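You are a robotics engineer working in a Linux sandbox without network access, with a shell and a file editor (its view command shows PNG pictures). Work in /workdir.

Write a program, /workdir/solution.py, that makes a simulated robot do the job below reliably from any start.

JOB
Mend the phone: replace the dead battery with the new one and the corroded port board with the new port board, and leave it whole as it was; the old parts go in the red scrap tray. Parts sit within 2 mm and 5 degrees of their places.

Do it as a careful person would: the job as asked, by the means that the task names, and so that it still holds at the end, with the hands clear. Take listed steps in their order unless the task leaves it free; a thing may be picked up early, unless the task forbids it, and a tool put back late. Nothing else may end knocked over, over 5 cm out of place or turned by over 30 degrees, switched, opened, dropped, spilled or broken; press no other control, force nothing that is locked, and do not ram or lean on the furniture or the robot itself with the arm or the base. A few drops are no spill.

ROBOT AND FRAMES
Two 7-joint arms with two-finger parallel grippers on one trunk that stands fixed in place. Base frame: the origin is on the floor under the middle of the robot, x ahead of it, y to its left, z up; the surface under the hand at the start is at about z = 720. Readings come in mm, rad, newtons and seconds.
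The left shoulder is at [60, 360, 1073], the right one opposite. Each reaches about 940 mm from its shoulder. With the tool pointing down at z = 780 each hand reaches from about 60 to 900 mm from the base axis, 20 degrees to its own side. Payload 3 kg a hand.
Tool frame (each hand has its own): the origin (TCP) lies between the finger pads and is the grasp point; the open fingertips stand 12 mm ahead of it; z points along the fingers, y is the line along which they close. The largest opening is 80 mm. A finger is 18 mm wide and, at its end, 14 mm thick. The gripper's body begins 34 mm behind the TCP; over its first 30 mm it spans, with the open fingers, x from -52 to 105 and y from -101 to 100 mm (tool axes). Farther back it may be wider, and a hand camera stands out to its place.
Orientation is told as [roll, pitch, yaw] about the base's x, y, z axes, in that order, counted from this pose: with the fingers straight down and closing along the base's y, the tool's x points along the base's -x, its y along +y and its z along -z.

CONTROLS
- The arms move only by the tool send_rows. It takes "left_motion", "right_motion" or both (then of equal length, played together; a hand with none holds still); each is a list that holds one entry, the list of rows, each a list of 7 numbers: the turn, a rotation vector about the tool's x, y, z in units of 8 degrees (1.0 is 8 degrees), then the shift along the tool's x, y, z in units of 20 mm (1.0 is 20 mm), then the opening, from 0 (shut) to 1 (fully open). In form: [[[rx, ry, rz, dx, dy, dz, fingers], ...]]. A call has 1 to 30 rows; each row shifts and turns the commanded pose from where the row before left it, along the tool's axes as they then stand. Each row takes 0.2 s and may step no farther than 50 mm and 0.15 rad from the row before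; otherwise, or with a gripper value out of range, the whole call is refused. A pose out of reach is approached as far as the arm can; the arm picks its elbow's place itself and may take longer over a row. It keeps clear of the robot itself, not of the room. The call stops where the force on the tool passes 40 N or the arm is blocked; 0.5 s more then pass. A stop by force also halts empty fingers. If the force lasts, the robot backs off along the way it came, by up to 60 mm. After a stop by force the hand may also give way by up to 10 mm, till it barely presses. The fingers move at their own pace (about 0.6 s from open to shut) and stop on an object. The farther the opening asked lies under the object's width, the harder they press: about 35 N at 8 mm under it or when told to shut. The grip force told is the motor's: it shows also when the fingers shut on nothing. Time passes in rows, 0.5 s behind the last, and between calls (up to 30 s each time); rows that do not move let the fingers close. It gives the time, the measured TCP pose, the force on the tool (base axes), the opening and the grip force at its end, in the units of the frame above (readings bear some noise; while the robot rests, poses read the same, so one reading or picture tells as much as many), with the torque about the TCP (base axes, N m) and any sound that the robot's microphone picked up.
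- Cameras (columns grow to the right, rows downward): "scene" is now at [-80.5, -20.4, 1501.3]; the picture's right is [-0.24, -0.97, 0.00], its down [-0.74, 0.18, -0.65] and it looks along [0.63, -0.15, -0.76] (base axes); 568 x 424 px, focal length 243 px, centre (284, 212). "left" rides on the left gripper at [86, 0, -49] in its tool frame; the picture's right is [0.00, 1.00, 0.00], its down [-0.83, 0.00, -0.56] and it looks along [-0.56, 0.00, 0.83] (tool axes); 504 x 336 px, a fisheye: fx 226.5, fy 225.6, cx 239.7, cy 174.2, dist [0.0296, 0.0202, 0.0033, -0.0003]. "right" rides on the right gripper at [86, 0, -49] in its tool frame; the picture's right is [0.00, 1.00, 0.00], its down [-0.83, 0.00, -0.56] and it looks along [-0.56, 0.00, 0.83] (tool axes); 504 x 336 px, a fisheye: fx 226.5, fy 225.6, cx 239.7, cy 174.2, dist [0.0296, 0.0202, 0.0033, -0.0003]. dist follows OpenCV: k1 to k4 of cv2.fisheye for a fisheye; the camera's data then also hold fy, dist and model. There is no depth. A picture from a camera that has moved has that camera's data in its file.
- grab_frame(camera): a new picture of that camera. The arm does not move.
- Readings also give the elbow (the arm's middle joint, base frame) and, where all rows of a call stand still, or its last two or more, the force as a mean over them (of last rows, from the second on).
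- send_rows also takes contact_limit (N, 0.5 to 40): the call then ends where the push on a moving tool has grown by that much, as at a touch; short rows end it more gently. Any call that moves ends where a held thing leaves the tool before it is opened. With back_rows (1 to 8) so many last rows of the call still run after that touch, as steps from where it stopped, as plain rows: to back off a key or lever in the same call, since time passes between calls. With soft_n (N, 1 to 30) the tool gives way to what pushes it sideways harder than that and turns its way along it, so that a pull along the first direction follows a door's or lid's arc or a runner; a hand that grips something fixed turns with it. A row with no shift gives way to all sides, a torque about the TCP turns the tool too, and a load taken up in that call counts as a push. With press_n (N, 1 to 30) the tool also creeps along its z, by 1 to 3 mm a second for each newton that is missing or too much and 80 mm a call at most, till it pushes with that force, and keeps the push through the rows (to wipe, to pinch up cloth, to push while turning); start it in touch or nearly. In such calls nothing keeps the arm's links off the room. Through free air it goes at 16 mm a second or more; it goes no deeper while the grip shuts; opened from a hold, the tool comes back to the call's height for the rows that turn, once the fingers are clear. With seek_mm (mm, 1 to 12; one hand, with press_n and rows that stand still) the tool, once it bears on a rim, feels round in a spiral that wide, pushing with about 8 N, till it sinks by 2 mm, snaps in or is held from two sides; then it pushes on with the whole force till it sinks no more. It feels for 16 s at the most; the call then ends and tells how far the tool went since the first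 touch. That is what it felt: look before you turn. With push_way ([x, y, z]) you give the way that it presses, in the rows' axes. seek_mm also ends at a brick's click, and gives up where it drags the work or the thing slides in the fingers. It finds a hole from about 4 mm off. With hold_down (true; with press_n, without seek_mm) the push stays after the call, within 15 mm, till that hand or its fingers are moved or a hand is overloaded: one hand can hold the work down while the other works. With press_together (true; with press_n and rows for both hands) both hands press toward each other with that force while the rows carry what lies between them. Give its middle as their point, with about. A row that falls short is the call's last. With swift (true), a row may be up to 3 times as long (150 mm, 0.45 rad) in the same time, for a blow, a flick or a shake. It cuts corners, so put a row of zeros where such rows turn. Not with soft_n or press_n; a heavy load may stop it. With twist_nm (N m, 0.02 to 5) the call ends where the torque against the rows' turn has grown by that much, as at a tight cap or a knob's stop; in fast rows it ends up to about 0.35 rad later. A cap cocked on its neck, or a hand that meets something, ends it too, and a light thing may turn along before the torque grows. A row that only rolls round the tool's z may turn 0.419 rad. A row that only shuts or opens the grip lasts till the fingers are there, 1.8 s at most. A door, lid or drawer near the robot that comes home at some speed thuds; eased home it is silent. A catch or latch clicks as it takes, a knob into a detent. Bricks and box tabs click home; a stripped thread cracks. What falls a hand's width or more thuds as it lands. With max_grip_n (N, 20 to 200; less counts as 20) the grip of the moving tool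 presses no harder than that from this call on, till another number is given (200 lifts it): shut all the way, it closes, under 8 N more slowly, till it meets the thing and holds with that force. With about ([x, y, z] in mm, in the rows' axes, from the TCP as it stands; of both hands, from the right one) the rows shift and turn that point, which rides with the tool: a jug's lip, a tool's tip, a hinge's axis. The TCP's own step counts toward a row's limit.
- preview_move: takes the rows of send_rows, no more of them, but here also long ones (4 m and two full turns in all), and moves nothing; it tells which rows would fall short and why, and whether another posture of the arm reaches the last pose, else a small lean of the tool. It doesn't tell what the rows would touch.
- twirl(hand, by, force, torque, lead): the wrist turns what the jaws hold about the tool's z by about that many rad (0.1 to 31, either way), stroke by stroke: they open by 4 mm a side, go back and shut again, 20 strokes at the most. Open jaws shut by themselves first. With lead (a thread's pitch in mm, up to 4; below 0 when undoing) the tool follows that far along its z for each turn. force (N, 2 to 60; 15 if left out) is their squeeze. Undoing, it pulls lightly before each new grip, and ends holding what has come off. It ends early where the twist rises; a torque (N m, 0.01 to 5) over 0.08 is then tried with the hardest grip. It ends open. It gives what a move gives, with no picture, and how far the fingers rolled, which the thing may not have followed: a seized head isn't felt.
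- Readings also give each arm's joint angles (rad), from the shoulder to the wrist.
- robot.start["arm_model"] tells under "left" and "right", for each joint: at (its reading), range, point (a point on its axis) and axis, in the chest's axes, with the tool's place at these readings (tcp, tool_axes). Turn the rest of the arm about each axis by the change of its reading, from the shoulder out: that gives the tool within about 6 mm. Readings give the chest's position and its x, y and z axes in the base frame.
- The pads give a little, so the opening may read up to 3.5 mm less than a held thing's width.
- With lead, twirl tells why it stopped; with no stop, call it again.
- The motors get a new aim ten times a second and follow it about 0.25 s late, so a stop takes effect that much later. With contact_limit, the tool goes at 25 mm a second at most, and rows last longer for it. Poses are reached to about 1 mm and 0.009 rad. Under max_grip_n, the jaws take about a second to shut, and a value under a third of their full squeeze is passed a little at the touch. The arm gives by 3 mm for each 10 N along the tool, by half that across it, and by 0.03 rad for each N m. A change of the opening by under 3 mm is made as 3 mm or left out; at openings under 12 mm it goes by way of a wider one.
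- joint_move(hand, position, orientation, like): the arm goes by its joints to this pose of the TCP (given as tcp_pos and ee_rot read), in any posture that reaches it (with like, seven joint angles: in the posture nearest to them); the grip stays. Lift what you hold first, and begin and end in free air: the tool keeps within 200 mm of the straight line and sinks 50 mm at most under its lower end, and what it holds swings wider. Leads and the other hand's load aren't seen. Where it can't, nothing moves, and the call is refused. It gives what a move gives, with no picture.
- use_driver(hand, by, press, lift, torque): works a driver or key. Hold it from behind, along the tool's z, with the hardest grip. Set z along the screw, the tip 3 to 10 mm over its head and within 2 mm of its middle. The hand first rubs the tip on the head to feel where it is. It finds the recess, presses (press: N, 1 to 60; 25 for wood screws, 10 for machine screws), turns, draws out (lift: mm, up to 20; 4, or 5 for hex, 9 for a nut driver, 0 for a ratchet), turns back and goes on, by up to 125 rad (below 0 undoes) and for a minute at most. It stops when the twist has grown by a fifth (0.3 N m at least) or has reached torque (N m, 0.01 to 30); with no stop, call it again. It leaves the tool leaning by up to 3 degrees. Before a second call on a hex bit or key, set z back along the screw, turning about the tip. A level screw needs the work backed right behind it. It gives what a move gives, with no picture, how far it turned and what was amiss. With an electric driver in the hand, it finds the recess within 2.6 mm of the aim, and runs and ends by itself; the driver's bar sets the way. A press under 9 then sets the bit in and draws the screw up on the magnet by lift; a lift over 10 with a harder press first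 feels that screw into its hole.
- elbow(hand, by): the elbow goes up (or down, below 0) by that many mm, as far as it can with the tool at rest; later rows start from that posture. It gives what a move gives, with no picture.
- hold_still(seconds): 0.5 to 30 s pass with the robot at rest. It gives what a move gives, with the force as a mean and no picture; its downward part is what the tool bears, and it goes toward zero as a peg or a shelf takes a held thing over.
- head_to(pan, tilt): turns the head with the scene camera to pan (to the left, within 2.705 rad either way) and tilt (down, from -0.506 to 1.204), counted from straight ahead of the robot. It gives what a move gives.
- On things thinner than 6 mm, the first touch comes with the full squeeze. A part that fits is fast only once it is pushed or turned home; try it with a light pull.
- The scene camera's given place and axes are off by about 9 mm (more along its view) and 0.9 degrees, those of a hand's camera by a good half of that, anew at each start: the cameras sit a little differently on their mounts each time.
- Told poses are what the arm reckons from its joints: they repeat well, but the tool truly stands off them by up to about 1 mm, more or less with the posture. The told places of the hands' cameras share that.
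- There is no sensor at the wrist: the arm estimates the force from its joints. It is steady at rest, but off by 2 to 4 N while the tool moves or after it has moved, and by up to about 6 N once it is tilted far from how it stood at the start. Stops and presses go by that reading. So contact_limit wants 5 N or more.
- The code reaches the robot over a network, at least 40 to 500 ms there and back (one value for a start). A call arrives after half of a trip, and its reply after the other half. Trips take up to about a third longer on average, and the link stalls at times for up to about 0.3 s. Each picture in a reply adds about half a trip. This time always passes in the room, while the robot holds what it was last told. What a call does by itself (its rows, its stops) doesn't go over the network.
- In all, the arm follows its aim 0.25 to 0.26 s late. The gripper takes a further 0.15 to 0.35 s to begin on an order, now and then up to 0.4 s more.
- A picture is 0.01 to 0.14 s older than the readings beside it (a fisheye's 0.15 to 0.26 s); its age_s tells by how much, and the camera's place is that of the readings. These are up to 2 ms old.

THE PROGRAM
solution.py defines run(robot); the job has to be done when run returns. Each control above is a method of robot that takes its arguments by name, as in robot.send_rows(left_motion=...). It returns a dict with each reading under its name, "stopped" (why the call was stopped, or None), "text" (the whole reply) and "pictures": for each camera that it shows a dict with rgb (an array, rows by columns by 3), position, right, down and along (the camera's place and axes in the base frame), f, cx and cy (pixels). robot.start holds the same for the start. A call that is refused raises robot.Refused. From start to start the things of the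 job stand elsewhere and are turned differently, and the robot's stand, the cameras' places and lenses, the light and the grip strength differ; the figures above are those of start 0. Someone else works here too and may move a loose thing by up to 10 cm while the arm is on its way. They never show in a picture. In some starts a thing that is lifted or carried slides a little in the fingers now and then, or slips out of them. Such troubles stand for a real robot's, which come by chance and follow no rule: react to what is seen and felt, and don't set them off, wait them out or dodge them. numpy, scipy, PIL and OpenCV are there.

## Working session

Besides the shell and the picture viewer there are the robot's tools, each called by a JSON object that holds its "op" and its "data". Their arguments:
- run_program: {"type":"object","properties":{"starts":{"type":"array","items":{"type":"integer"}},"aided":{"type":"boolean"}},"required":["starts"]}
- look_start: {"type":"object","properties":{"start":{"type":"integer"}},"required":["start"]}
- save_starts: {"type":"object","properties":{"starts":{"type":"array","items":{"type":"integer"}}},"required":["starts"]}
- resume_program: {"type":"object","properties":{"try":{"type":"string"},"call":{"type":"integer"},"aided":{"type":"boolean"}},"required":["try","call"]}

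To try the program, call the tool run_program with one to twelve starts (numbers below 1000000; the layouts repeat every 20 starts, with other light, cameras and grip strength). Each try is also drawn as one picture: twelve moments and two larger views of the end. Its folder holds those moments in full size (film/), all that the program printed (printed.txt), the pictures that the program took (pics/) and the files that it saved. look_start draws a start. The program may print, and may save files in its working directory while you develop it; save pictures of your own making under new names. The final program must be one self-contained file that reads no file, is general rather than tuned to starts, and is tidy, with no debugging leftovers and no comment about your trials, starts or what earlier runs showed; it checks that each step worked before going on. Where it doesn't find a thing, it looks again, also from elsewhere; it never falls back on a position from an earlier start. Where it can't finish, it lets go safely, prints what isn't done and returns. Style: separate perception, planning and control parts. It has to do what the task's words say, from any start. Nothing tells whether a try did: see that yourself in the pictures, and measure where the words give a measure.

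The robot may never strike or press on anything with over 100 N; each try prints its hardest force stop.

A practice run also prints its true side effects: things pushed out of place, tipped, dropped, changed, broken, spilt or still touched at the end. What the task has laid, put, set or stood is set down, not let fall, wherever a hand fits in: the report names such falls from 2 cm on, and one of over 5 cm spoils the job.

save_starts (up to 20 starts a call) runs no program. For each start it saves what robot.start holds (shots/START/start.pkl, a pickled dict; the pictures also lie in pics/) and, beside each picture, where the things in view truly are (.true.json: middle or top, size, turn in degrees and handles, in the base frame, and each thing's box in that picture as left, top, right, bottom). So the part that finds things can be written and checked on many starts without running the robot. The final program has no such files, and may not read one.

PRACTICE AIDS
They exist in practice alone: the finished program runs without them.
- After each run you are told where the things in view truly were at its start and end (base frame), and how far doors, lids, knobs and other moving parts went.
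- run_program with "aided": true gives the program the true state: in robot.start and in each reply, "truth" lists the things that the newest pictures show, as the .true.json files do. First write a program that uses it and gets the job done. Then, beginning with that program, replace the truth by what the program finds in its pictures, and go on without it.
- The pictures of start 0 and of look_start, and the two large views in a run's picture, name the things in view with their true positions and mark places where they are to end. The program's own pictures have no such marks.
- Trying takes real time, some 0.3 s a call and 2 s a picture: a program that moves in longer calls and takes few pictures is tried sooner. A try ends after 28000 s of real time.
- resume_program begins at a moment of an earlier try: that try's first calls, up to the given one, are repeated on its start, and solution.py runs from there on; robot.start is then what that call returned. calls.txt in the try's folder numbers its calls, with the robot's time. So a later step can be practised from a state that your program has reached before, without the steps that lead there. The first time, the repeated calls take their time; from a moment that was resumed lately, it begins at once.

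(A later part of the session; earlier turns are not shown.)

View /workdir/my/a.png

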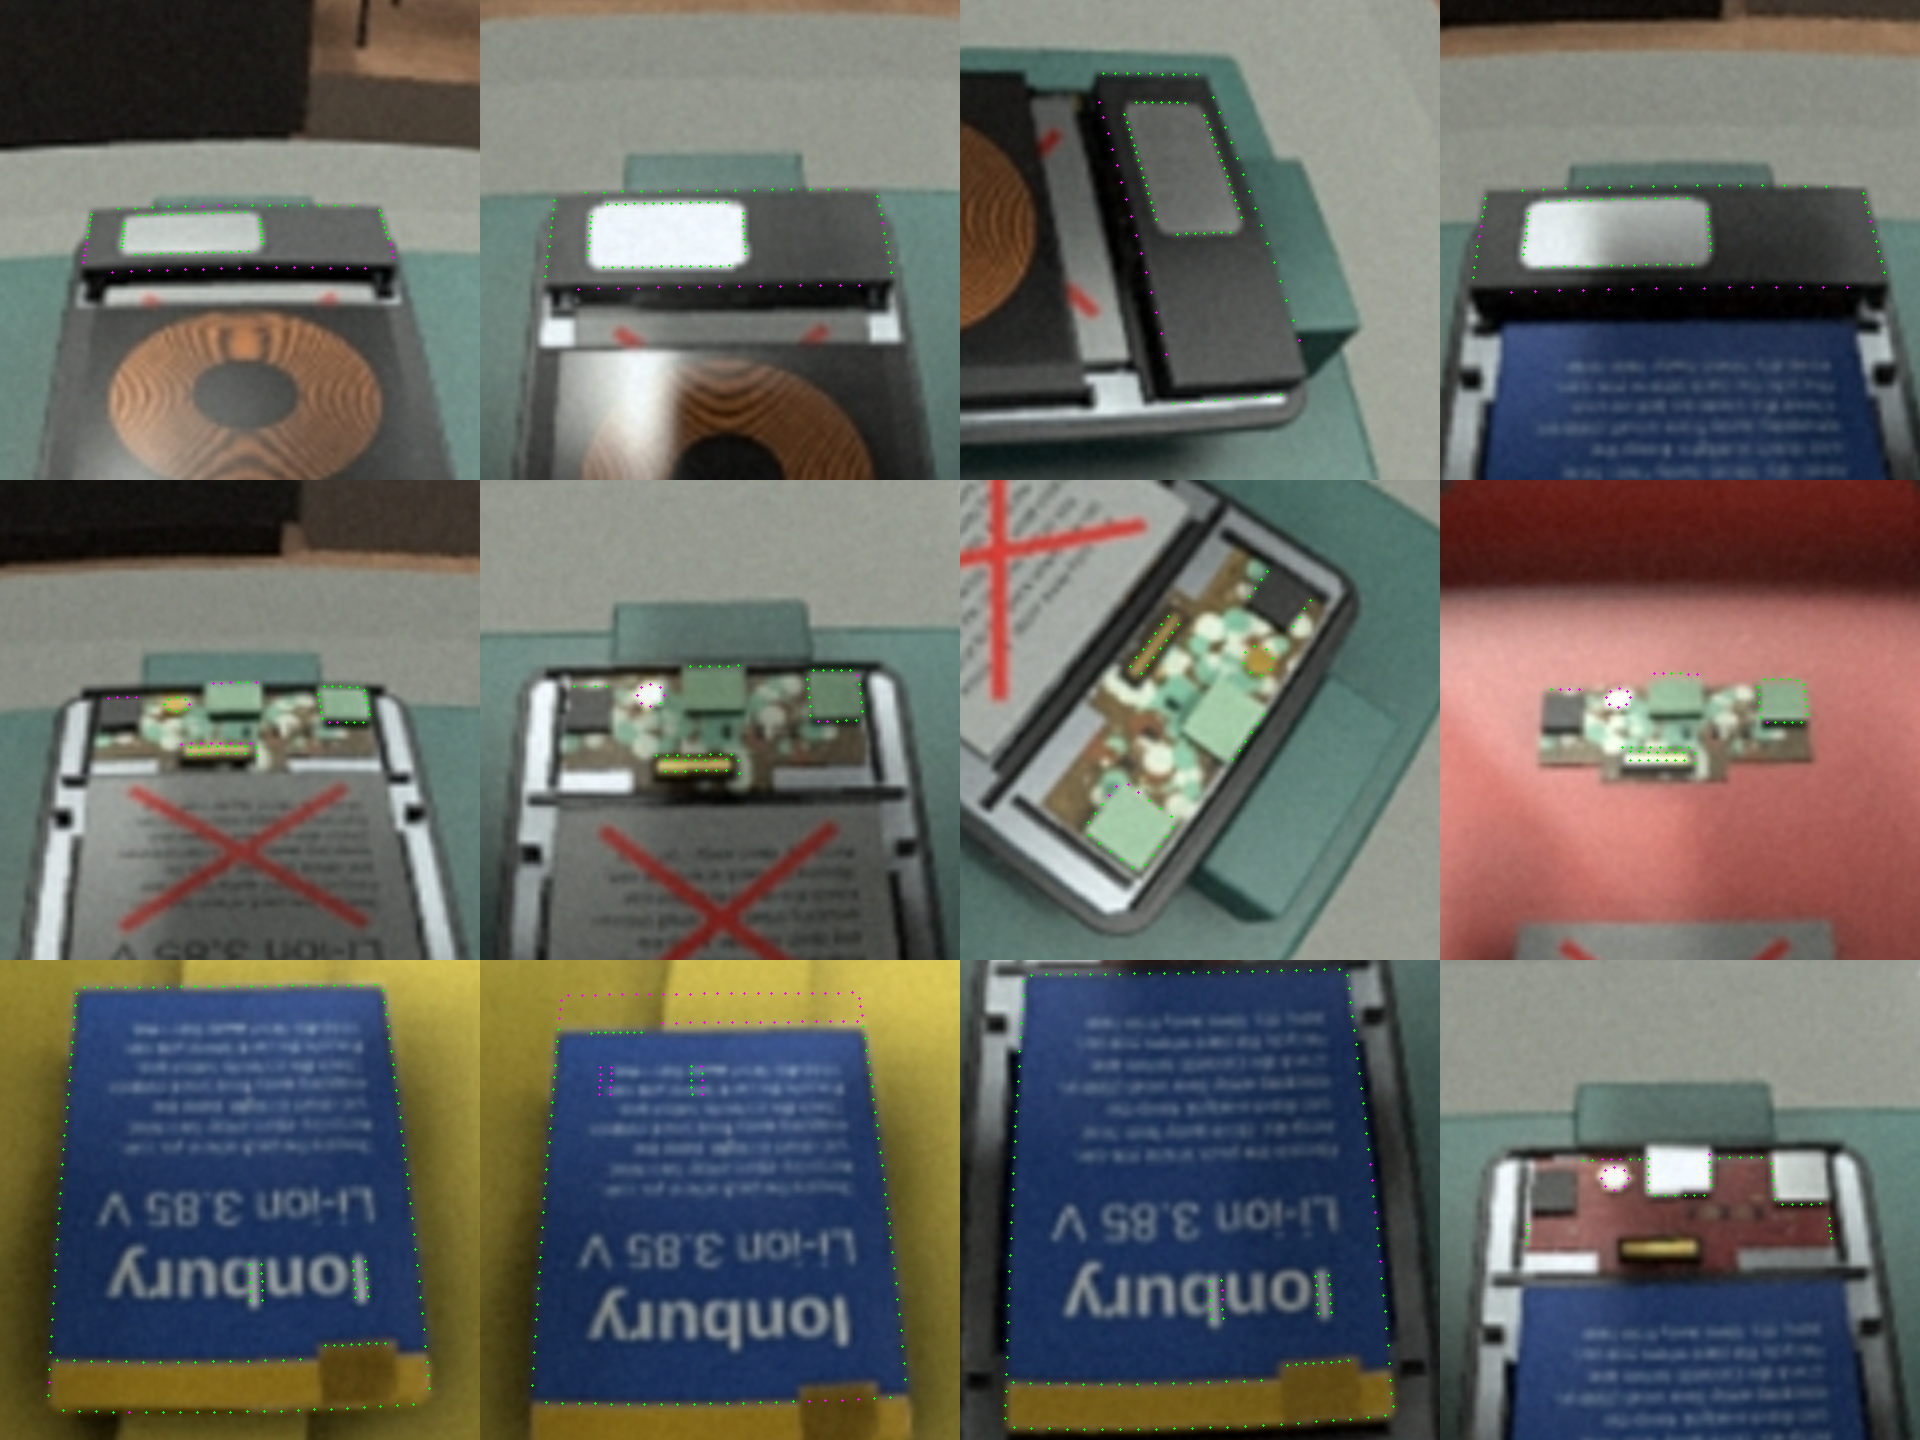

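```bash
cd /workdir && ls . src dev runs && cat src/a_geometry.py && cat src/b_models.py
```

```text
.:
__pycache__
dev
my
old
pics
runs
shots
solution.py
src
start0

dev:
base.py
cal0.py
cal1.py
cal2.py
e1.py
e2.py
e3.py
e4.py
e5.py
e6.py
e7.py
g1.py
g10.py
g11.py
g2.py
g3.py
g4.py
g5.py
g6.py
g7.py
g8.py
g9.py
hooks.py
m0.npy
orth.py
pv.py
vis.py
x0.npy

runs:
002_start1
003_start0
004_start0
005_start0
006_start0
007_start0
008_start0
009_start0
010_start0

src:
a_geometry.py
b_models.py
c_percept.py
d_plan.py
e_control.py
"""Mend the phone: strip it, scrap the dead battery and corroded port board, rebuild it.

The file has five parts: geometry, models of the things, perception, planning and control,
followed by the job that ties them together. Lengths are in mm, angles in rad, forces in N.
A pose is a 4 x 4 matrix.
"""
from dataclasses import dataclass
from functools import cache
from itertools import product

import cv2
import numpy as np
from scipy import ndimage
from scipy.optimize import least_squares
from scipy.spatial.transform import Rotation


class Failed(Exception):
    """A step did not work; the message says what was seen or felt."""


# ======================================================================================
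# Geometry
# ======================================================================================

def pose(x=0.0, y=0.0, z=0.0, yaw=0.0):
    c, s = np.cos(yaw), np.sin(yaw)
    return np.array([[c, -s, 0, x], [s, c, 0, y], [0, 0, 1, z], [0, 0, 0, 1]], float)


def motion(shift=(0, 0, 0), turn=(0, 0, 0)):
    """The pose made of a shift and a rotation vector."""
    result = np.eye(4)
    result[:3, :3] = Rotation.from_rotvec(np.array(turn, float)).as_matrix()
    result[:3, 3] = shift
    return result


def inverse(frame):
    return np.linalg.inv(frame)


def transform(frame, points):
    return np.asarray(points, float) @ frame[:3, :3].T + frame[:3, 3]


def raised(frame, by):
    return pose(z=by) @ frame


def at_height(frame, z):
    return raised(frame, z - frame[2, 3])


def yaw_of(frame):
    return np.arctan2(frame[1, 0], frame[0, 0])


def tilt_of(frame):
    return np.arccos(min(1.0, abs(frame[2, 2])))


def levelled(frame):
    return pose(*frame[:3, 3], yaw_of(frame))


def turn_of(frame):
    return Rotation.from_matrix(frame[:3, :3]).as_rotvec()


def apart(one, other):
    """Level distance between two poses."""
    return np.linalg.norm(one[:2, 3] - other[:2, 3])


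def wrapped(angle):
    return (angle + np.pi) % (2 * np.pi) - np.pi


def unit(vectors):
    return vectors / (np.linalg.norm(vectors, axis=-1, keepdims=True) + 1e-12)


@dataclass
class Box:
    frame: np.ndarray       # at its middle
    half: np.ndarray

    def carried(self, frame):
        return Box(frame @ self.frame, self.half)

    def grown(self, by):
        return Box(self.frame, self.half + by)

    def holds(self, points):
        return np.all(np.abs(transform(inverse(self.frame), points)) < self.half, axis=-1)

    def hides(self, points, eye):
        start = transform(inverse(self.frame), eye)
        ray = transform(inverse(self.frame), points) - start + 1e-9
        one, other = (-self.half - start) / ray, (self.half - start) / ray
        enters, leaves = np.minimum(one, other).max(-1), np.maximum(one, other).min(-1)
        return (enters < leaves) & (enters < 1) & (leaves > 0)

    def meets(self, other):
        """Whether two boxes overlap: they do unless some axis separates them."""
        gap = other.frame[:3, 3] - self.frame[:3, 3]
        if np.linalg.norm(gap) > np.linalg.norm(self.half) + np.linalg.norm(other.half):
            return False
        mine, theirs = self.frame[:3, :3].T, other.frame[:3, :3].T
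        axes = np.vstack([mine, theirs, np.cross(mine[:, None], theirs).reshape(9, 3)])
        widths = np.abs(axes @ mine.T) @ self.half + np.abs(axes @ theirs.T) @ other.half
        return bool(np.all(np.abs(axes @ gap) <= widths + 1e-9))

    @property
    def top(self):
        return self.frame[2, 3] + np.abs(self.frame[2, :3]) @ self.half

    @property
    def bottom(self):
        return 2 * self.frame[2, 3] - self.top


def box(width, length, bottom, top, x=0.0, y=0.0):
    return Box(pose(x, y, (bottom + top) / 2), np.array([width, length, top - bottom]) / 2)


def placed(boxes, frame):
    return [solid.carried(frame) for solid in boxes]


def collide(ones, others):
    return any(one.meets(other) for one in ones for other in others)


# ======================================================================================
# Models. A thing's origin is the middle of its underside; x runs across the phone, y toward
# its camera end. An edge is told by a mix of red, green and blue that is higher inside it.
# ======================================================================================

TEAL, BLUE, WARM, RED = (-1, 0.5, 0.5), (-1, 0, 1), (1, 0, -1), (1, -1, 0)
GREEN, YELLOW, LIGHT, DARK = (-1, 1, 0), (0, 1, -1), (0.3, 0.3, 0.3), (-0.3, -0.3, -0.3)


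@dataclass
class Edge:
    points: np.ndarray      # spots along the edge by corners of its cross-section by 3
    normals: np.ndarray
    colour: tuple
    spacing: float

    def silhouette(self, eye):
        """At each spot, the corner of the cross-section that looks outermost from eye."""
        rays = self.points - eye
        spread = np.einsum("nkc,nc->nk", rays, self.normals) / np.maximum(-rays[..., 2], 1)
        return self.points[np.arange(len(rays)), spread.argmax(axis=1)]


@dataclass(eq=False)
class Model:
    name: str
    size: tuple
    edges: list
    solids: list = None         # the room that it takes up; its bounding box if left out
    seat: np.ndarray = None     # where a part belongs in the phone
    catch: bool = False         # it snaps into its seat
    symmetric: bool = False     # it looks the same after half a turn

    def __post_init__(self):
        self.width, self.length, self.height = self.size
        self.solids = self.solids or [box(self.width, self.length, 0, self.height)]
        self.radius = max(np.linalg.norm(edge.points[..., :2], axis=-1).max()
                          for edge in self.edges)


def edge_through(spots, normals, section, colour, spacing):
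    """section is a height, or the (inset, height) corners of the side from the bottom up."""
    corners = [(0, section)] if np.isscalar(section) else section
    points = [[(*(spot - inset * normal), z) for inset, z in corners]
              for spot, normal in zip(spots, normals)]
    return [Edge(np.array(points), np.pad(normals, ((0, 0), (0, 1))), colour, spacing)]


def line(start, end, section, colour, spacing=2.0):
    """A straight edge with the inside on its left."""
    run = np.subtract(end, start)
    spots = np.linspace(start, end, max(2, round(np.hypot(*run) / spacing) + 1))
    normals = np.tile(unit(run[::-1] * [1, -1]), (len(spots), 1))
    return edge_through(spots, normals, section, colour, spacing)


def rectangle(x0, x1, y0, y1, section, colour, corner=1.0, spacing=1.5, sides="SENW"):
    ends = {"S": ((x0 + corner, y0), (x1 - corner, y0)),
            "E": ((x1, y0 + corner), (x1, y1 - corner)),
            "N": ((x1 - corner, y1), (x0 + corner, y1)),
            "W": ((x0, y1 - corner), (x0, y0 + corner))}
    return [edge for side in sides for edge in line(*ends[side], section, colour, spacing)]


def circle(x, y, radius, z, colour, spacing=2.0):
    angles = np.linspace(0, 2 * np.pi, round(2 * np.pi * radius / spacing), endpoint=False)
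    normals = np.column_stack([np.cos(angles), np.sin(angles)])
    return edge_through([x, y] + radius * normals, normals, z, colour, spacing)


def stripe(start, end, width, z, colour, spacing=2.0):
    side = unit(np.subtract(end, start))[::-1] * [1, -1] * width / 2
    return (line(start + side, end + side, z, colour, spacing)
            + line(end - side, start - side, z, colour, spacing))


def cover_edges(z):
    side = [(0, z), (0, z + 6.7), (1.5, z + 8.6)]
    return (rectangle(-29.9, 29.9, -62.9, 62.9, side, TEAL, corner=9, spacing=4)
            + rectangle(-22.7, -5.8, 38.4, 55.2, z + 8.8, DARK, corner=5, spacing=1)
            + circle(0.2, 50.3, 2.1, z + 8.8, WARM, spacing=1.5))


def bridge_edges(length):
    """The outline of a black plate that stands on a leg at either side."""
    return (rectangle(-26.5, 26.5, -length / 2, length / 2, [(0, 0.2), (0, 6.2)], DARK,
                      corner=1.5, spacing=2, sides="EW")
            + rectangle(-23, 23, -length / 2, length / 2, [(0, 4.8), (0, 6.2)], DARK,
                        corner=1.5, spacing=3, sides="NS"))


def leaflet_model():
    """The instruction sheet: white paper with dark panels, leaning back from its foot."""
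    lean = motion(turn=(np.radians(63), 0, 0))
    edges = (rectangle(-210, 210, 2, 220, 0, LIGHT, corner=5, spacing=10, sides="SEW")
             + rectangle(116, 181, 15, 110, 0, DARK, corner=5, spacing=8)
             + rectangle(-203, -104, 10, 112, 0, DARK, corner=5, spacing=10, sides="SE")
             + rectangle(-100, 203, 147, 245, 0, DARK, corner=5, spacing=10, sides="SE"))
    for edge in edges:
        edge.points = transform(lean, edge.points)
    return Model("leaflet", (420, 135, 265), edges, placed([box(420, 300, -150, 0, y=150)], lean))


CLAMP_EDGES = (rectangle(-60, 60, -84.9, 84.9, [(0, 4), (0, 14), (1, 15.3)], DARK, 5, 6)
               + rectangle(-7, 7, 93, 105, [(2, 22), (0, 27), (2, 32)], YELLOW, 2, sides="EW"))
CLAMP_SOLIDS = [box(120, 170, 0, 15.3), box(34, 152, 15, 33), box(18, 32, 16, 36, y=89),
                box(62, 128, 28, 35.5), box(50, 86, 35, 37.1, y=-17), box(50, 30, 35, 37, y=41),
                box(14, 14, 35, 41, x=-14, y=47)]
MAIN_BOARD_EDGES = (rectangle(-25.2, 25.2, 26.2, 56.5, 36.7, BLUE, spacing=2, sides="EW")
                    + rectangle(-3.2, 23, 31, 48, 39.5, WARM, spacing=2, sides="SW")
                    + rectangle(-19.3, -9, 28, 31.3, 38, WARM, corner=1.2, spacing=2))
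PHONE = Model("phone", (120, 170, 44), CLAMP_EDGES + MAIN_BOARD_EDGES, CLAMP_SOLIDS)
CLOSED_PHONE = Model("phone", (120, 170, 44), CLAMP_EDGES + cover_edges(35), CLAMP_SOLIDS)
CLAMP_BASE = CLAMP_SOLIDS[0].top

TRAY_FLOOR = 4.0
TRAY = Model(
    "scrap tray", (130, 150, 28),
    rectangle(-65, 65, -75, 75, [(5, 0), (1, 3.7), (0.6, 28.3)], RED, corner=14, spacing=6),
    [box(130, 150, 0, TRAY_FLOOR), box(4, 150, 0, 28, x=-63), box(4, 150, 0, 28, x=63),
     box(130, 4, 0, 28, y=-73), box(130, 4, 0, 28, y=73)], symmetric=True)
MAT = Model(
    "mat of new parts", (130, 170, 10),
    rectangle(-64.9, 64.9, -84.7, 84.7, [(0, 0), (0, 3)], YELLOW, corner=12, spacing=6),
    [box(130, 170, 0, 3), box(22, 150, 0, 10)], symmetric=True)
LEAFLET = leaflet_model()

COVER = Model("back cover", (60, 126, 8.8), cover_edges(0), seat=pose(0, 0, 35), catch=True)
COIL = Model(
    "coil plate", (53, 44, 6.2),
    bridge_edges(44) + circle(0, 0, 19.2, 6.3, WARM) + circle(0, 0, 7.5, 6.3, BLUE),
    seat=pose(0, -6, 35.5), catch=True, symmetric=True)
SPEAKER = Model(
    "loudspeaker", (53, 19, 6.2),
    bridge_edges(19) + rectangle(-4.1, 20.2, -6.65, 6.65, 6.3, LIGHT, corner=2.5),
    seat=pose(0, -49, 35.5), catch=True)

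CELL_SIDE = [(0, 0), (0, 5)]
NEW_BATTERY = Model(
    "new battery", (44, 58, 4.6),
    rectangle(-21.8, 21.8, -28.8, 24, CELL_SIDE, BLUE, spacing=2, sides="SEW")
    + line((21, 23.9), (-7, 23.9), 5, BLUE) + line((-10, 22.3), (-17, 22.3), 5, BLUE, 1)
    + rectangle(-21.8, 21.8, 24, 29.1, CELL_SIDE, RED, spacing=2, sides="ENW")
    + stripe((-14.7, 12), (-14.7, 16.5), 1.5, 5, LIGHT, 1)
    + stripe((-2.2, 12), (-2.2, 16.5), 1.4, 5, LIGHT, 1),
    seat=COIL.seat)
DEAD_BATTERY = Model(
    "dead battery", (44, 58, 4.6),
    line((-7, 23.9), (21, 23.9), 5, YELLOW)
    + rectangle(-21.8, 21.8, 24, 29.1, CELL_SIDE, YELLOW, spacing=2, sides="ENW")
    + stripe((-15, 0), (15, -25), 2.2, 5, RED) + stripe((15, 0), (-15, -25), 2.2, 5, RED),
    seat=COIL.seat)

BOARD_SIDE, SOCKET_SIDE, CHIP_SIDE = [(0, 0.3), (0, 1.4)], [(0, 2.4), (0, 3.3)], [(0, 1.4), (0, 3)]
NEW_BOARD = Model(
    "new port board", (44, 19, 3.3),
    line((21, 6.3), (13.5, 6.3), BOARD_SIDE, RED, 1.5)
    + line((-9.5, 6.3), (-21, 6.3), BOARD_SIDE, RED, 1.5)
    + line((-13, -9.15), (-6.5, -9.15), BOARD_SIDE, RED, 1.5)
    + line((5.5, -9.15), (14, -9.15), BOARD_SIDE, RED, 1.5)
    + rectangle(-22, 21.8, 1, 6.3, BOARD_SIDE, RED, spacing=1, sides="EW")
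    + rectangle(-21.8, -14.2, -8.4, 0, SOCKET_SIDE, GREEN, sides="EN")
    + rectangle(-4.9, 4.2, -9.5, -1.9, SOCKET_SIDE, GREEN, sides="ENW")
    + rectangle(14.8, 21.5, -6.4, 0.7, CHIP_SIDE, GREEN, sides="NW")
    + circle(9.2, -5.1, 2, 2.3, YELLOW, 1.5),
    seat=SPEAKER.seat)
OLD_BOARD = Model(
    "corroded port board", (44, 19, 3.3),
    rectangle(-21.8, -14.2, -8.4, 0, SOCKET_SIDE, GREEN)
    + rectangle(-4.9, 4.2, -9.5, -1.9, SOCKET_SIDE, GREEN, sides="S")
    + rectangle(14.8, 21.5, -6.4, 0.7, CHIP_SIDE, DARK, sides="SNW")
    + rectangle(-3.3, 9.3, 5.3, 9.3, [(0, 1.4), (0, 2.4)], DARK, sides="SW")
    + rectangle(-2.5, 8, 6.2, 7.9, 2.5, WARM, sides="NS")
    + circle(9.2, -5.1, 2, 2.3, WARM, 1.5) + circle(-8.4, -2.1, 1.9, 1.6, LIGHT, 1.5)
    + line((-1.5, 4), (-3.3, -1), 1.6, GREEN, 1) + line((14, 1.5), (10.5, 4.6), 1.6, GREEN, 1),
    seat=SPEAKER.seat)
```

```bash
cd /workdir && cat src/c_percept.py && cat src/d_plan.py && cat src/e_control.py
```

```text
# ======================================================================================
# Perception
# ======================================================================================

NOMINAL_MOUNT = np.array([[0, -0.8272, -0.5619, 86], [1, 0, 0, 0],
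                          [0, -0.5619, 0.8272, -49], [0, 0, 0, 1]])
FISHEYE_RIM = 1.03      # angle off the axis at which the lens's picture ends
FAINT_EDGE = 5.0        # grey levels; a weaker step counts as no edge
FLAT = (0, 1, 5)        # freedoms of a thing that lies on a known surface: x, y, yaw
UPRIGHT = (0, 1, 2, 5)
FREE = (0, 1, 2, 3, 4, 5)


class View:
    """A picture, the pose of its camera, and the boxes that block part of its sight."""

    def __init__(self, picture, tool=None, mount=None, blockers=()):
        self.rgb = picture["rgb"].astype(np.float32)
        self.focal = np.array([picture["f"], picture.get("fy", picture["f"])])
        self.centre = np.array([picture["cx"], picture["cy"]])
        self.distortion = picture["dist"] if picture.get("model") == "fisheye" else None
        self.tool, self.blockers = tool, list(blockers)
        if tool is None:
            self.camera = np.eye(4)
            self.camera[:3] = np.transpose([picture[key] for key in
                                            ("right", "down", "along", "position")])
        else:
            self.camera = tool @ mount

    def project(self, points, camera=None):
        local = transform(inverse(self.camera if camera is None else camera), points)
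        if self.distortion is None:
            return self.centre + self.focal * local[..., :2] / np.maximum(local[..., 2:], 1)
        radius = np.linalg.norm(local[..., :2], axis=-1, keepdims=True) + 1e-9
        angle = np.arctan2(radius, local[..., 2:])
        bent = angle * np.polyval([*self.distortion[::-1], 1], angle ** 2)
        return self.centre + self.focal * local[..., :2] * bent / radius

    def sees(self, points, blockers=()):
        """Which points lie inside the picture with no box in front of them."""
        pixels = self.project(points)
        seen = np.all((pixels > 3) & (pixels < np.array(self.rgb.shape[1::-1]) - 4), axis=-1)
        eye = self.camera[:3, 3]
        seen &= unit(points - eye) @ self.camera[:3, 2] > np.cos(FISHEYE_RIM)
        for solid in [*self.blockers, *blockers]:
            seen &= ~solid.grown(-1.2).hides(points, eye)
        return seen

    def sample(self, pixels):
        flat = pixels.reshape(len(pixels), -1, 2).astype(np.float32)
        values = cv2.remap(self.rgb, flat, None, cv2.INTER_CUBIC, borderMode=cv2.BORDER_REPLICATE)
        return values.reshape(*pixels.shape[:-1], 3)

    def from_above(self, grid, z):
        """The picture laid on the level plane at z, and the cells that it covers."""
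        points = grid.points(z)
        return self.sample(self.project(points)), self.sees(points)


@dataclass
class Grid:
    """Square cells round a centre; the first index runs along x, the second along y."""
    centre: np.ndarray
    radius: float
    cell: float

    @property
    def half(self):
        return int(np.ceil(self.radius / self.cell))

    def points(self, z):
        steps = np.arange(-self.half, self.half + 1) * self.cell
        x, y = np.meshgrid(self.centre[0] + steps, self.centre[1] + steps, indexing="ij")
        return np.dstack([x, y, np.full_like(x, z)])

    def index(self, points):
        cells = np.rint((points[..., :2] - self.centre[:2]) / self.cell).astype(int) + self.half
        cells = np.clip(cells, 0, 2 * self.half)
        return cells[..., 0], cells[..., 1]


@dataclass
class Sighting:
    pose: np.ndarray
    score: float        # share of the visible model edges that the pictures bear out


def candidates(view, model, centre, radius, count=4):
    """Rough poses of a level thing near centre, by matching its edges at every place and yaw."""
    range_to = np.linalg.norm(view.camera[:3, 3] - centre)
    cell = max(min(model.radius / 28, 4), 0.6 * range_to / view.focal[0])
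    places = Grid(centre, radius, cell)
    border = int(model.radius / cell) + 2
    area = Grid(centre, (places.half + border - 0.5) * cell, cell)

    @cache
    def layer(level):
        return view.from_above(area, centre[2] + level * 2 * cell)

    @cache
    def slopes(colour, level):
        image, seen = layer(level)
        smooth = cv2.GaussianBlur(image @ np.float32(colour), (0, 0), 1.1)
        slope = np.array(np.gradient(smooth)) * ndimage.binary_erosion(seen, border_value=1)
        return slope / (np.hypot(*slope) + np.float32(3))

    spots = []
    for edge in model.edges:
        stride = max(1, round(2.5 * cell / edge.spacing))
        spots += [(slopes(edge.colour, round(point[2] / (2 * cell))), point[:2], normal[:2])
                  for point, normal in zip(edge.points[::stride, -1], edge.normals[::stride])]
    size, yaws = 2 * places.half + 1, np.linspace(-np.pi, np.pi, 96, endpoint=False)
    scores = np.zeros((len(yaws), size, size), np.float32)
    for score, yaw in zip(scores, yaws):
        turn = pose(yaw=yaw)[:2, :2]
        for slope, point, normal in spots:
            i, j = np.rint(turn @ point / cell).astype(int) + border
            for component, weight in zip(slope, np.float32(turn @ normal)):
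                score -= weight * component[i:i + size, j:j + size]
    found, points = [], places.points(centre[2])
    for _ in range(count):
        k, i, j = np.unravel_index(scores.argmax(), scores.shape)
        found.append(pose(*points[i, j], yaws[k]))
        scores[np.abs(wrapped(yaws - yaws[k])) < 0.5,
               max(i - 4, 0):i + 5, max(j - 4, 0):j + 5] = -np.inf
    return found


@dataclass
class EdgeMatches:
    """Model points, and for each the spot across its edge where the picture's step lies."""
    points: np.ndarray
    pixels: np.ndarray
    normals: np.ndarray
    weights: np.ndarray

    def misses(self, view, frame, camera=None):
        offsets = view.project(transform(frame, self.points), camera) - self.pixels
        return np.sum(offsets * self.normals, axis=1)


def match_edges(view, model, frame, reach):
    """Search reach pixels to both sides of each visible model edge for its step in colour."""
    eye = transform(inverse(frame), view.camera[:3, 3])
    points = np.concatenate([edge.silhouette(eye) for edge in model.edges])
    outward = np.concatenate([edge.normals for edge in model.edges])
    colours = np.concatenate([[edge.colour] * len(edge.normals) for edge in model.edges])
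    seen = view.sees(transform(frame, points), placed(model.solids, frame))
    if not seen.any():
        return EdgeMatches(np.zeros((0, 3)), np.zeros((0, 2)), np.zeros((0, 2)), np.zeros(0))
    points, outward, colours = points[seen], outward[seen], colours[seen]
    pixels, ahead, outside = (view.project(transform(frame, points + 0.3 * step))
                              for step in (0, np.cross([0, 0, 1], outward), outward))
    along = unit(ahead - pixels)
    across = along[:, ::-1] * [1, -1]
    across *= np.sign(np.sum((outside - pixels) * across, axis=1, keepdims=True))
    offsets = np.arange(-reach - 2, reach + 2.01, 0.25)
    strips = (pixels[:, None, None] + across[:, None, None] * offsets[:, None, None]
              + along[:, None, None] * np.arange(-1.5, 2)[:, None])
    profiles = np.einsum("nsc,nc->ns", view.sample(strips).mean(axis=2), colours)
    steps = -12 * ndimage.gaussian_filter1d(profiles, 2.5, order=1, mode="nearest")
    before, middle, after = steps[:, 7:-9], steps[:, 8:-8], steps[:, 9:-7]
    peaks = np.where((middle >= before) & (middle > after), middle, 0)
    rows = np.arange(len(peaks))
    best = np.argmax(peaks * (1 - 0.4 * (offsets[8:-8] / reach) ** 2), axis=1)
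    left, top, right = before[rows, best], middle[rows, best], after[rows, best]
    fine = np.clip(0.5 * (right - left) / (2 * top - left - right + 1e-9), -1, 1)
    found = pixels + across * (offsets[8:-8][best] + 0.25 * fine)[:, None]
    weights = np.clip((peaks[rows, best] - FAINT_EDGE) / (2 * FAINT_EDGE), 0, 1)
    return EdgeMatches(points, found, across, weights)


def agreement(views, matches, frame):
    hits = np.concatenate([(np.abs(match.misses(view, frame)) < 1) & (match.weights > 0)
                           for view, match in zip(views, matches)])
    return hits.sum() / max(len(hits), 20)


def nudged(frame, values, freedoms=FREE):
    """The pose moved in its own axes; turns count in hundredths of a radian."""
    full = np.zeros(6)
    full[list(freedoms)] = values
    return frame @ motion(full[:3], full[3:] / 100)


def fit(views, model, guess, freedoms=FLAT, reaches=(6, 3, 1.5)):
    """Refine a thing's pose till its edges lie on those in the pictures."""
    frame = guess
    for reach in reaches:
        matches = [match_edges(view, model, frame, reach) for view in views]

        def residuals(values):
            moved = nudged(frame, values, freedoms)
            return np.concatenate([0.1 * values] + [match.weights * match.misses(view, moved)
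                                                    for view, match in zip(views, matches)])

        solution = least_squares(residuals, np.zeros(len(freedoms)), loss="cauchy",
                                 f_scale=reach / 3, xtol=1e-4, ftol=1e-4)
        frame = nudged(frame, solution.x, freedoms)
    return Sighting(frame, agreement(views, matches, frame))


def detect(view, model, centre, radius, freedoms=FLAT):
    """The best sighting of a level thing within radius of centre."""
    sightings = [fit([view], model, guess, freedoms, (4, 2, 1.5))
                 for guess in candidates(view, model, np.asarray(centre, float), radius)]
    return max(sightings, key=lambda sighting: sighting.score)


def fit_mount(views, model, guess, mount):
    """Where a camera truly sits on its hand, from several views of a thing at a known height."""
    frame = guess
    starts = [fit([view], model, guess, UPRIGHT, (14, 8, 4)).pose for view in views]
    for reach in (4, 3, 1.5, 1.5):
        matches = [match_edges(view, model, start, reach) for view, start in zip(views, starts)]

        def residuals(values):
            moved, seat = nudged(frame, values[6:], FLAT), nudged(mount, values[:6])
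            return np.concatenate([match.weights * match.misses(view, moved, view.tool @ seat)
                                   for view, match in zip(views, matches)])

        values = least_squares(residuals, np.zeros(9), loss="soft_l1", f_scale=0.4).x
        frame, mount = nudged(frame, values[6:], FLAT), nudged(mount, values[:6])
        starts = [frame] * len(views)
        for view in views:
            view.camera = view.tool @ mount
    return mount, Sighting(frame, agreement(views, matches, frame))


# ======================================================================================
# Planning
# ======================================================================================

WIDEST, FINGERTIP, GRIP_FORCE = 80.0, 12.0, 20
ACROSS = np.array([[0.0, 1, 0, 0], [1, 0, 0, 0], [0, 0, -1, 0], [0, 0, 0, 1]])


def hand_boxes(opening):
    """The body, pads and finger arms as (low, high) corners in the tool's frame."""
    boxes = [((-52, -101, -100), (35, 101, -34))]
    for side in (1, -1):
        for thickness, depth, back, front in ((16, 11, -10, 13), (45, 14, -40, -6)):
            inner, outer = sorted([side * (opening / 2 - 1), side * (opening / 2 + thickness)])
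            boxes.append(((-depth, inner, back), (depth, outer, front)))
    return [np.array(limits, float) for limits in boxes]


class Reach:
    """What one arm can reach, reckoned from its lengths and the range of its last joint."""

    def __init__(self, start, side):
        model = start["arm_model"][side]
        points, axes, tcp = np.array(model["point"]), np.array(model["axis"]), np.array(model["tcp"])
        self.shoulder = start["chest position"] + points[0] @ np.array(start["chest axes"])
        self.span = np.linalg.norm(points[3] - points[0]) + np.linalg.norm(points[4] - points[3])
        self.behind = abs((tcp - points[4]) @ axes[-1])
        self.beside = np.linalg.norm(np.cross(tcp - points[4], axes[-1]))
        self.sense = -np.sign(axes[-1] @ model["tool_axes"][2])
        self.limits = model["range"][-1]

    def bearing(self, tool):
        return np.arctan2(*(tool[:2, 3] - self.shoulder[:2])[::-1])

    def spin(self, wrist, tool, target):
        """The turn about the vertical from tool to target that ends nearest mid-range."""
        swing = wrapped(self.bearing(target) - self.bearing(tool))
        to_middle = swing + self.sense * (np.mean(self.limits) - wrist)
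        return to_middle + wrapped(yaw_of(target) - yaw_of(tool) - to_middle)


# ======================================================================================
# Control
# ======================================================================================

FINGERS_DOWN = np.diag([-1.0, 1, -1, 1])
ROW_SHIFT, ROW_TURN, ROWS_PER_CALL = 20.0, np.radians(8), 30
TOUCH_FORCE = 5
GIVE_ALONG, GIVE_ACROSS = 0.3, 0.15     # mm for each newton


class Arm:
    """One arm: where it is told to be (aim), where it is (tool) and what it feels and hears."""

    def __init__(self, robot, side):
        self.robot, self.side = robot, side
        self.reach = Reach(robot.start, side)
        self.mount = NOMINAL_MOUNT
        self.heard = ""
        self._read(robot.start)
        self.aim, self.grip = self.tool, min(self.opening, WIDEST)

    def _read(self, reply):
        turn = Rotation.from_euler("xyz", reply[f"{self.side}_ee_rot"]).as_rotvec()
        self.tool = motion(reply[f"{self.side}_tcp_pos"], turn) @ FINGERS_DOWN
        self.opening = reply[f"{self.side}_opening"]
        self.force = np.array(reply[f"{self.side}_ft_force"])
        self.wrist = reply[f"{self.side}_joint angles"][-1]
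        self.heard += str(reply.get("heard", ""))

    def _follow(self, waypoints, **options):
        """Play one row for each waypoint; gives why the robot stopped early, or None."""
        for first in range(0, len(waypoints), ROWS_PER_CALL):
            rows, aims = [], [self.aim]
            for waypoint in waypoints[first:first + ROWS_PER_CALL]:
                step = inverse(aims[-1]) @ waypoint
                # Rows count in hundredths, so each one takes up what the last left over.
                row = np.round([*turn_of(step) / ROW_TURN, *step[:3, 3] / ROW_SHIFT], 2)
                aims.append(aims[-1] @ motion(row[3:] * ROW_SHIFT, row[:3] * ROW_TURN))
                rows.append([*row.tolist(), float(self.grip / WIDEST)])
            reply = self.robot.send_rows(**{f"{self.side}_motion": [rows]}, **options)
            self._read(reply)
            self.aim = aims[-1]
            stop = reply["stopped"]
            if stop:
                nearest = min(aims, key=lambda aim: np.linalg.norm(aim[:3, 3] - self.tool[:3, 3]))
                on_line = "row's line" in stop and apart(nearest, self.tool) < 1.5
                self.aim = at_height(nearest, self.tool[2, 3]) if on_line else self.tool
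                return stop
        return None

    def _path(self, target, shares):
        """Poses on the straight way to target, turning the way round that the wrist allows."""
        spin = self.reach.spin(self.wrist, self.aim, target)
        lean = turn_of(inverse(self.aim) @ pose(yaw=-spin) @ target)
        shift = target[:3, 3] - self.aim[:3, 3]
        waypoints = []
        for share in shares(np.linalg.norm(shift), abs(spin) + np.linalg.norm(lean)):
            waypoint = pose(yaw=share * spin) @ self.aim @ motion(turn=share * lean)
            waypoint[:3, 3] = self.aim[:3, 3] + share * shift
            waypoints.append(waypoint)
        return waypoints

    def move(self, target, step=40.0):
        """Move through free air, easing in and out."""
        def eased(length, angle):
            count = int(max(length / step, angle / 0.14) * np.pi / 2) + 1
            return (1 - np.cos(np.pi * np.arange(1, count + 1) / count)) / 2

        for _ in range(3):
            stop = self._follow(self._path(target, eased))
            if stop:
                raise Failed(f"the {self.side} hand was {stop}")
            error = inverse(target) @ self.tool
            if np.linalg.norm(error[:3, 3]) < 3 and np.linalg.norm(turn_of(error)) < 0.025:
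                return
            self.aim = self.tool
        raise Failed(f"the {self.side} hand does not reach {target[:3, 3].round()}")

    def settle(self, target, within=0.4):
        """Move to target, then nudge against the joints' friction till the reading is there."""
        self.move(target, step=10)
        for _ in range(8):
            error = target[:3, 3] - self.tool[:3, 3]
            if np.abs(error).max() <= within:
                return
            self._follow([motion(0.6 * error) @ self.aim])

    def lower(self, z, step=0.6):
        """Creep straight down toward height z; true if something was touched on the way."""
        def even(length, _):
            count = int(length / step) + 1
            return np.arange(1, count + 1) / count

        return bool(self._follow(self._path(at_height(self.aim, z), even), contact_limit=TOUCH_FORCE))

    def open_to(self, width):
        self.grip = min(width, WIDEST)
        self._follow([self.aim] * 3)

    def close(self):
        self.grip = 0
        self._follow([self.aim] * 4, max_grip_n=GRIP_FORCE)

    def push_till_snap(self, most=30):
        """From a touch, push straight down ever harder; true once a catch is heard to take."""
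        rest, self.heard = self.force, ""
        for _ in range(12):
            load = self.force - rest
            if "snap" in self.heard or load[2] > most - 2:
                break
            shift = [*np.clip(GIVE_ACROSS * load[:2], -0.6, 0.6), -4 * GIVE_ALONG]
            if self._follow([motion(shift) @ self.aim]):
                break
        return "snap" in self.heard

    def look(self):
        picture = self.robot.grab_frame(camera=self.side)["pictures"][self.side]
        return View(picture, self.tool, self.mount,
                    [(self.tool, *limits) for limits in hand_boxes(self.opening)])
```

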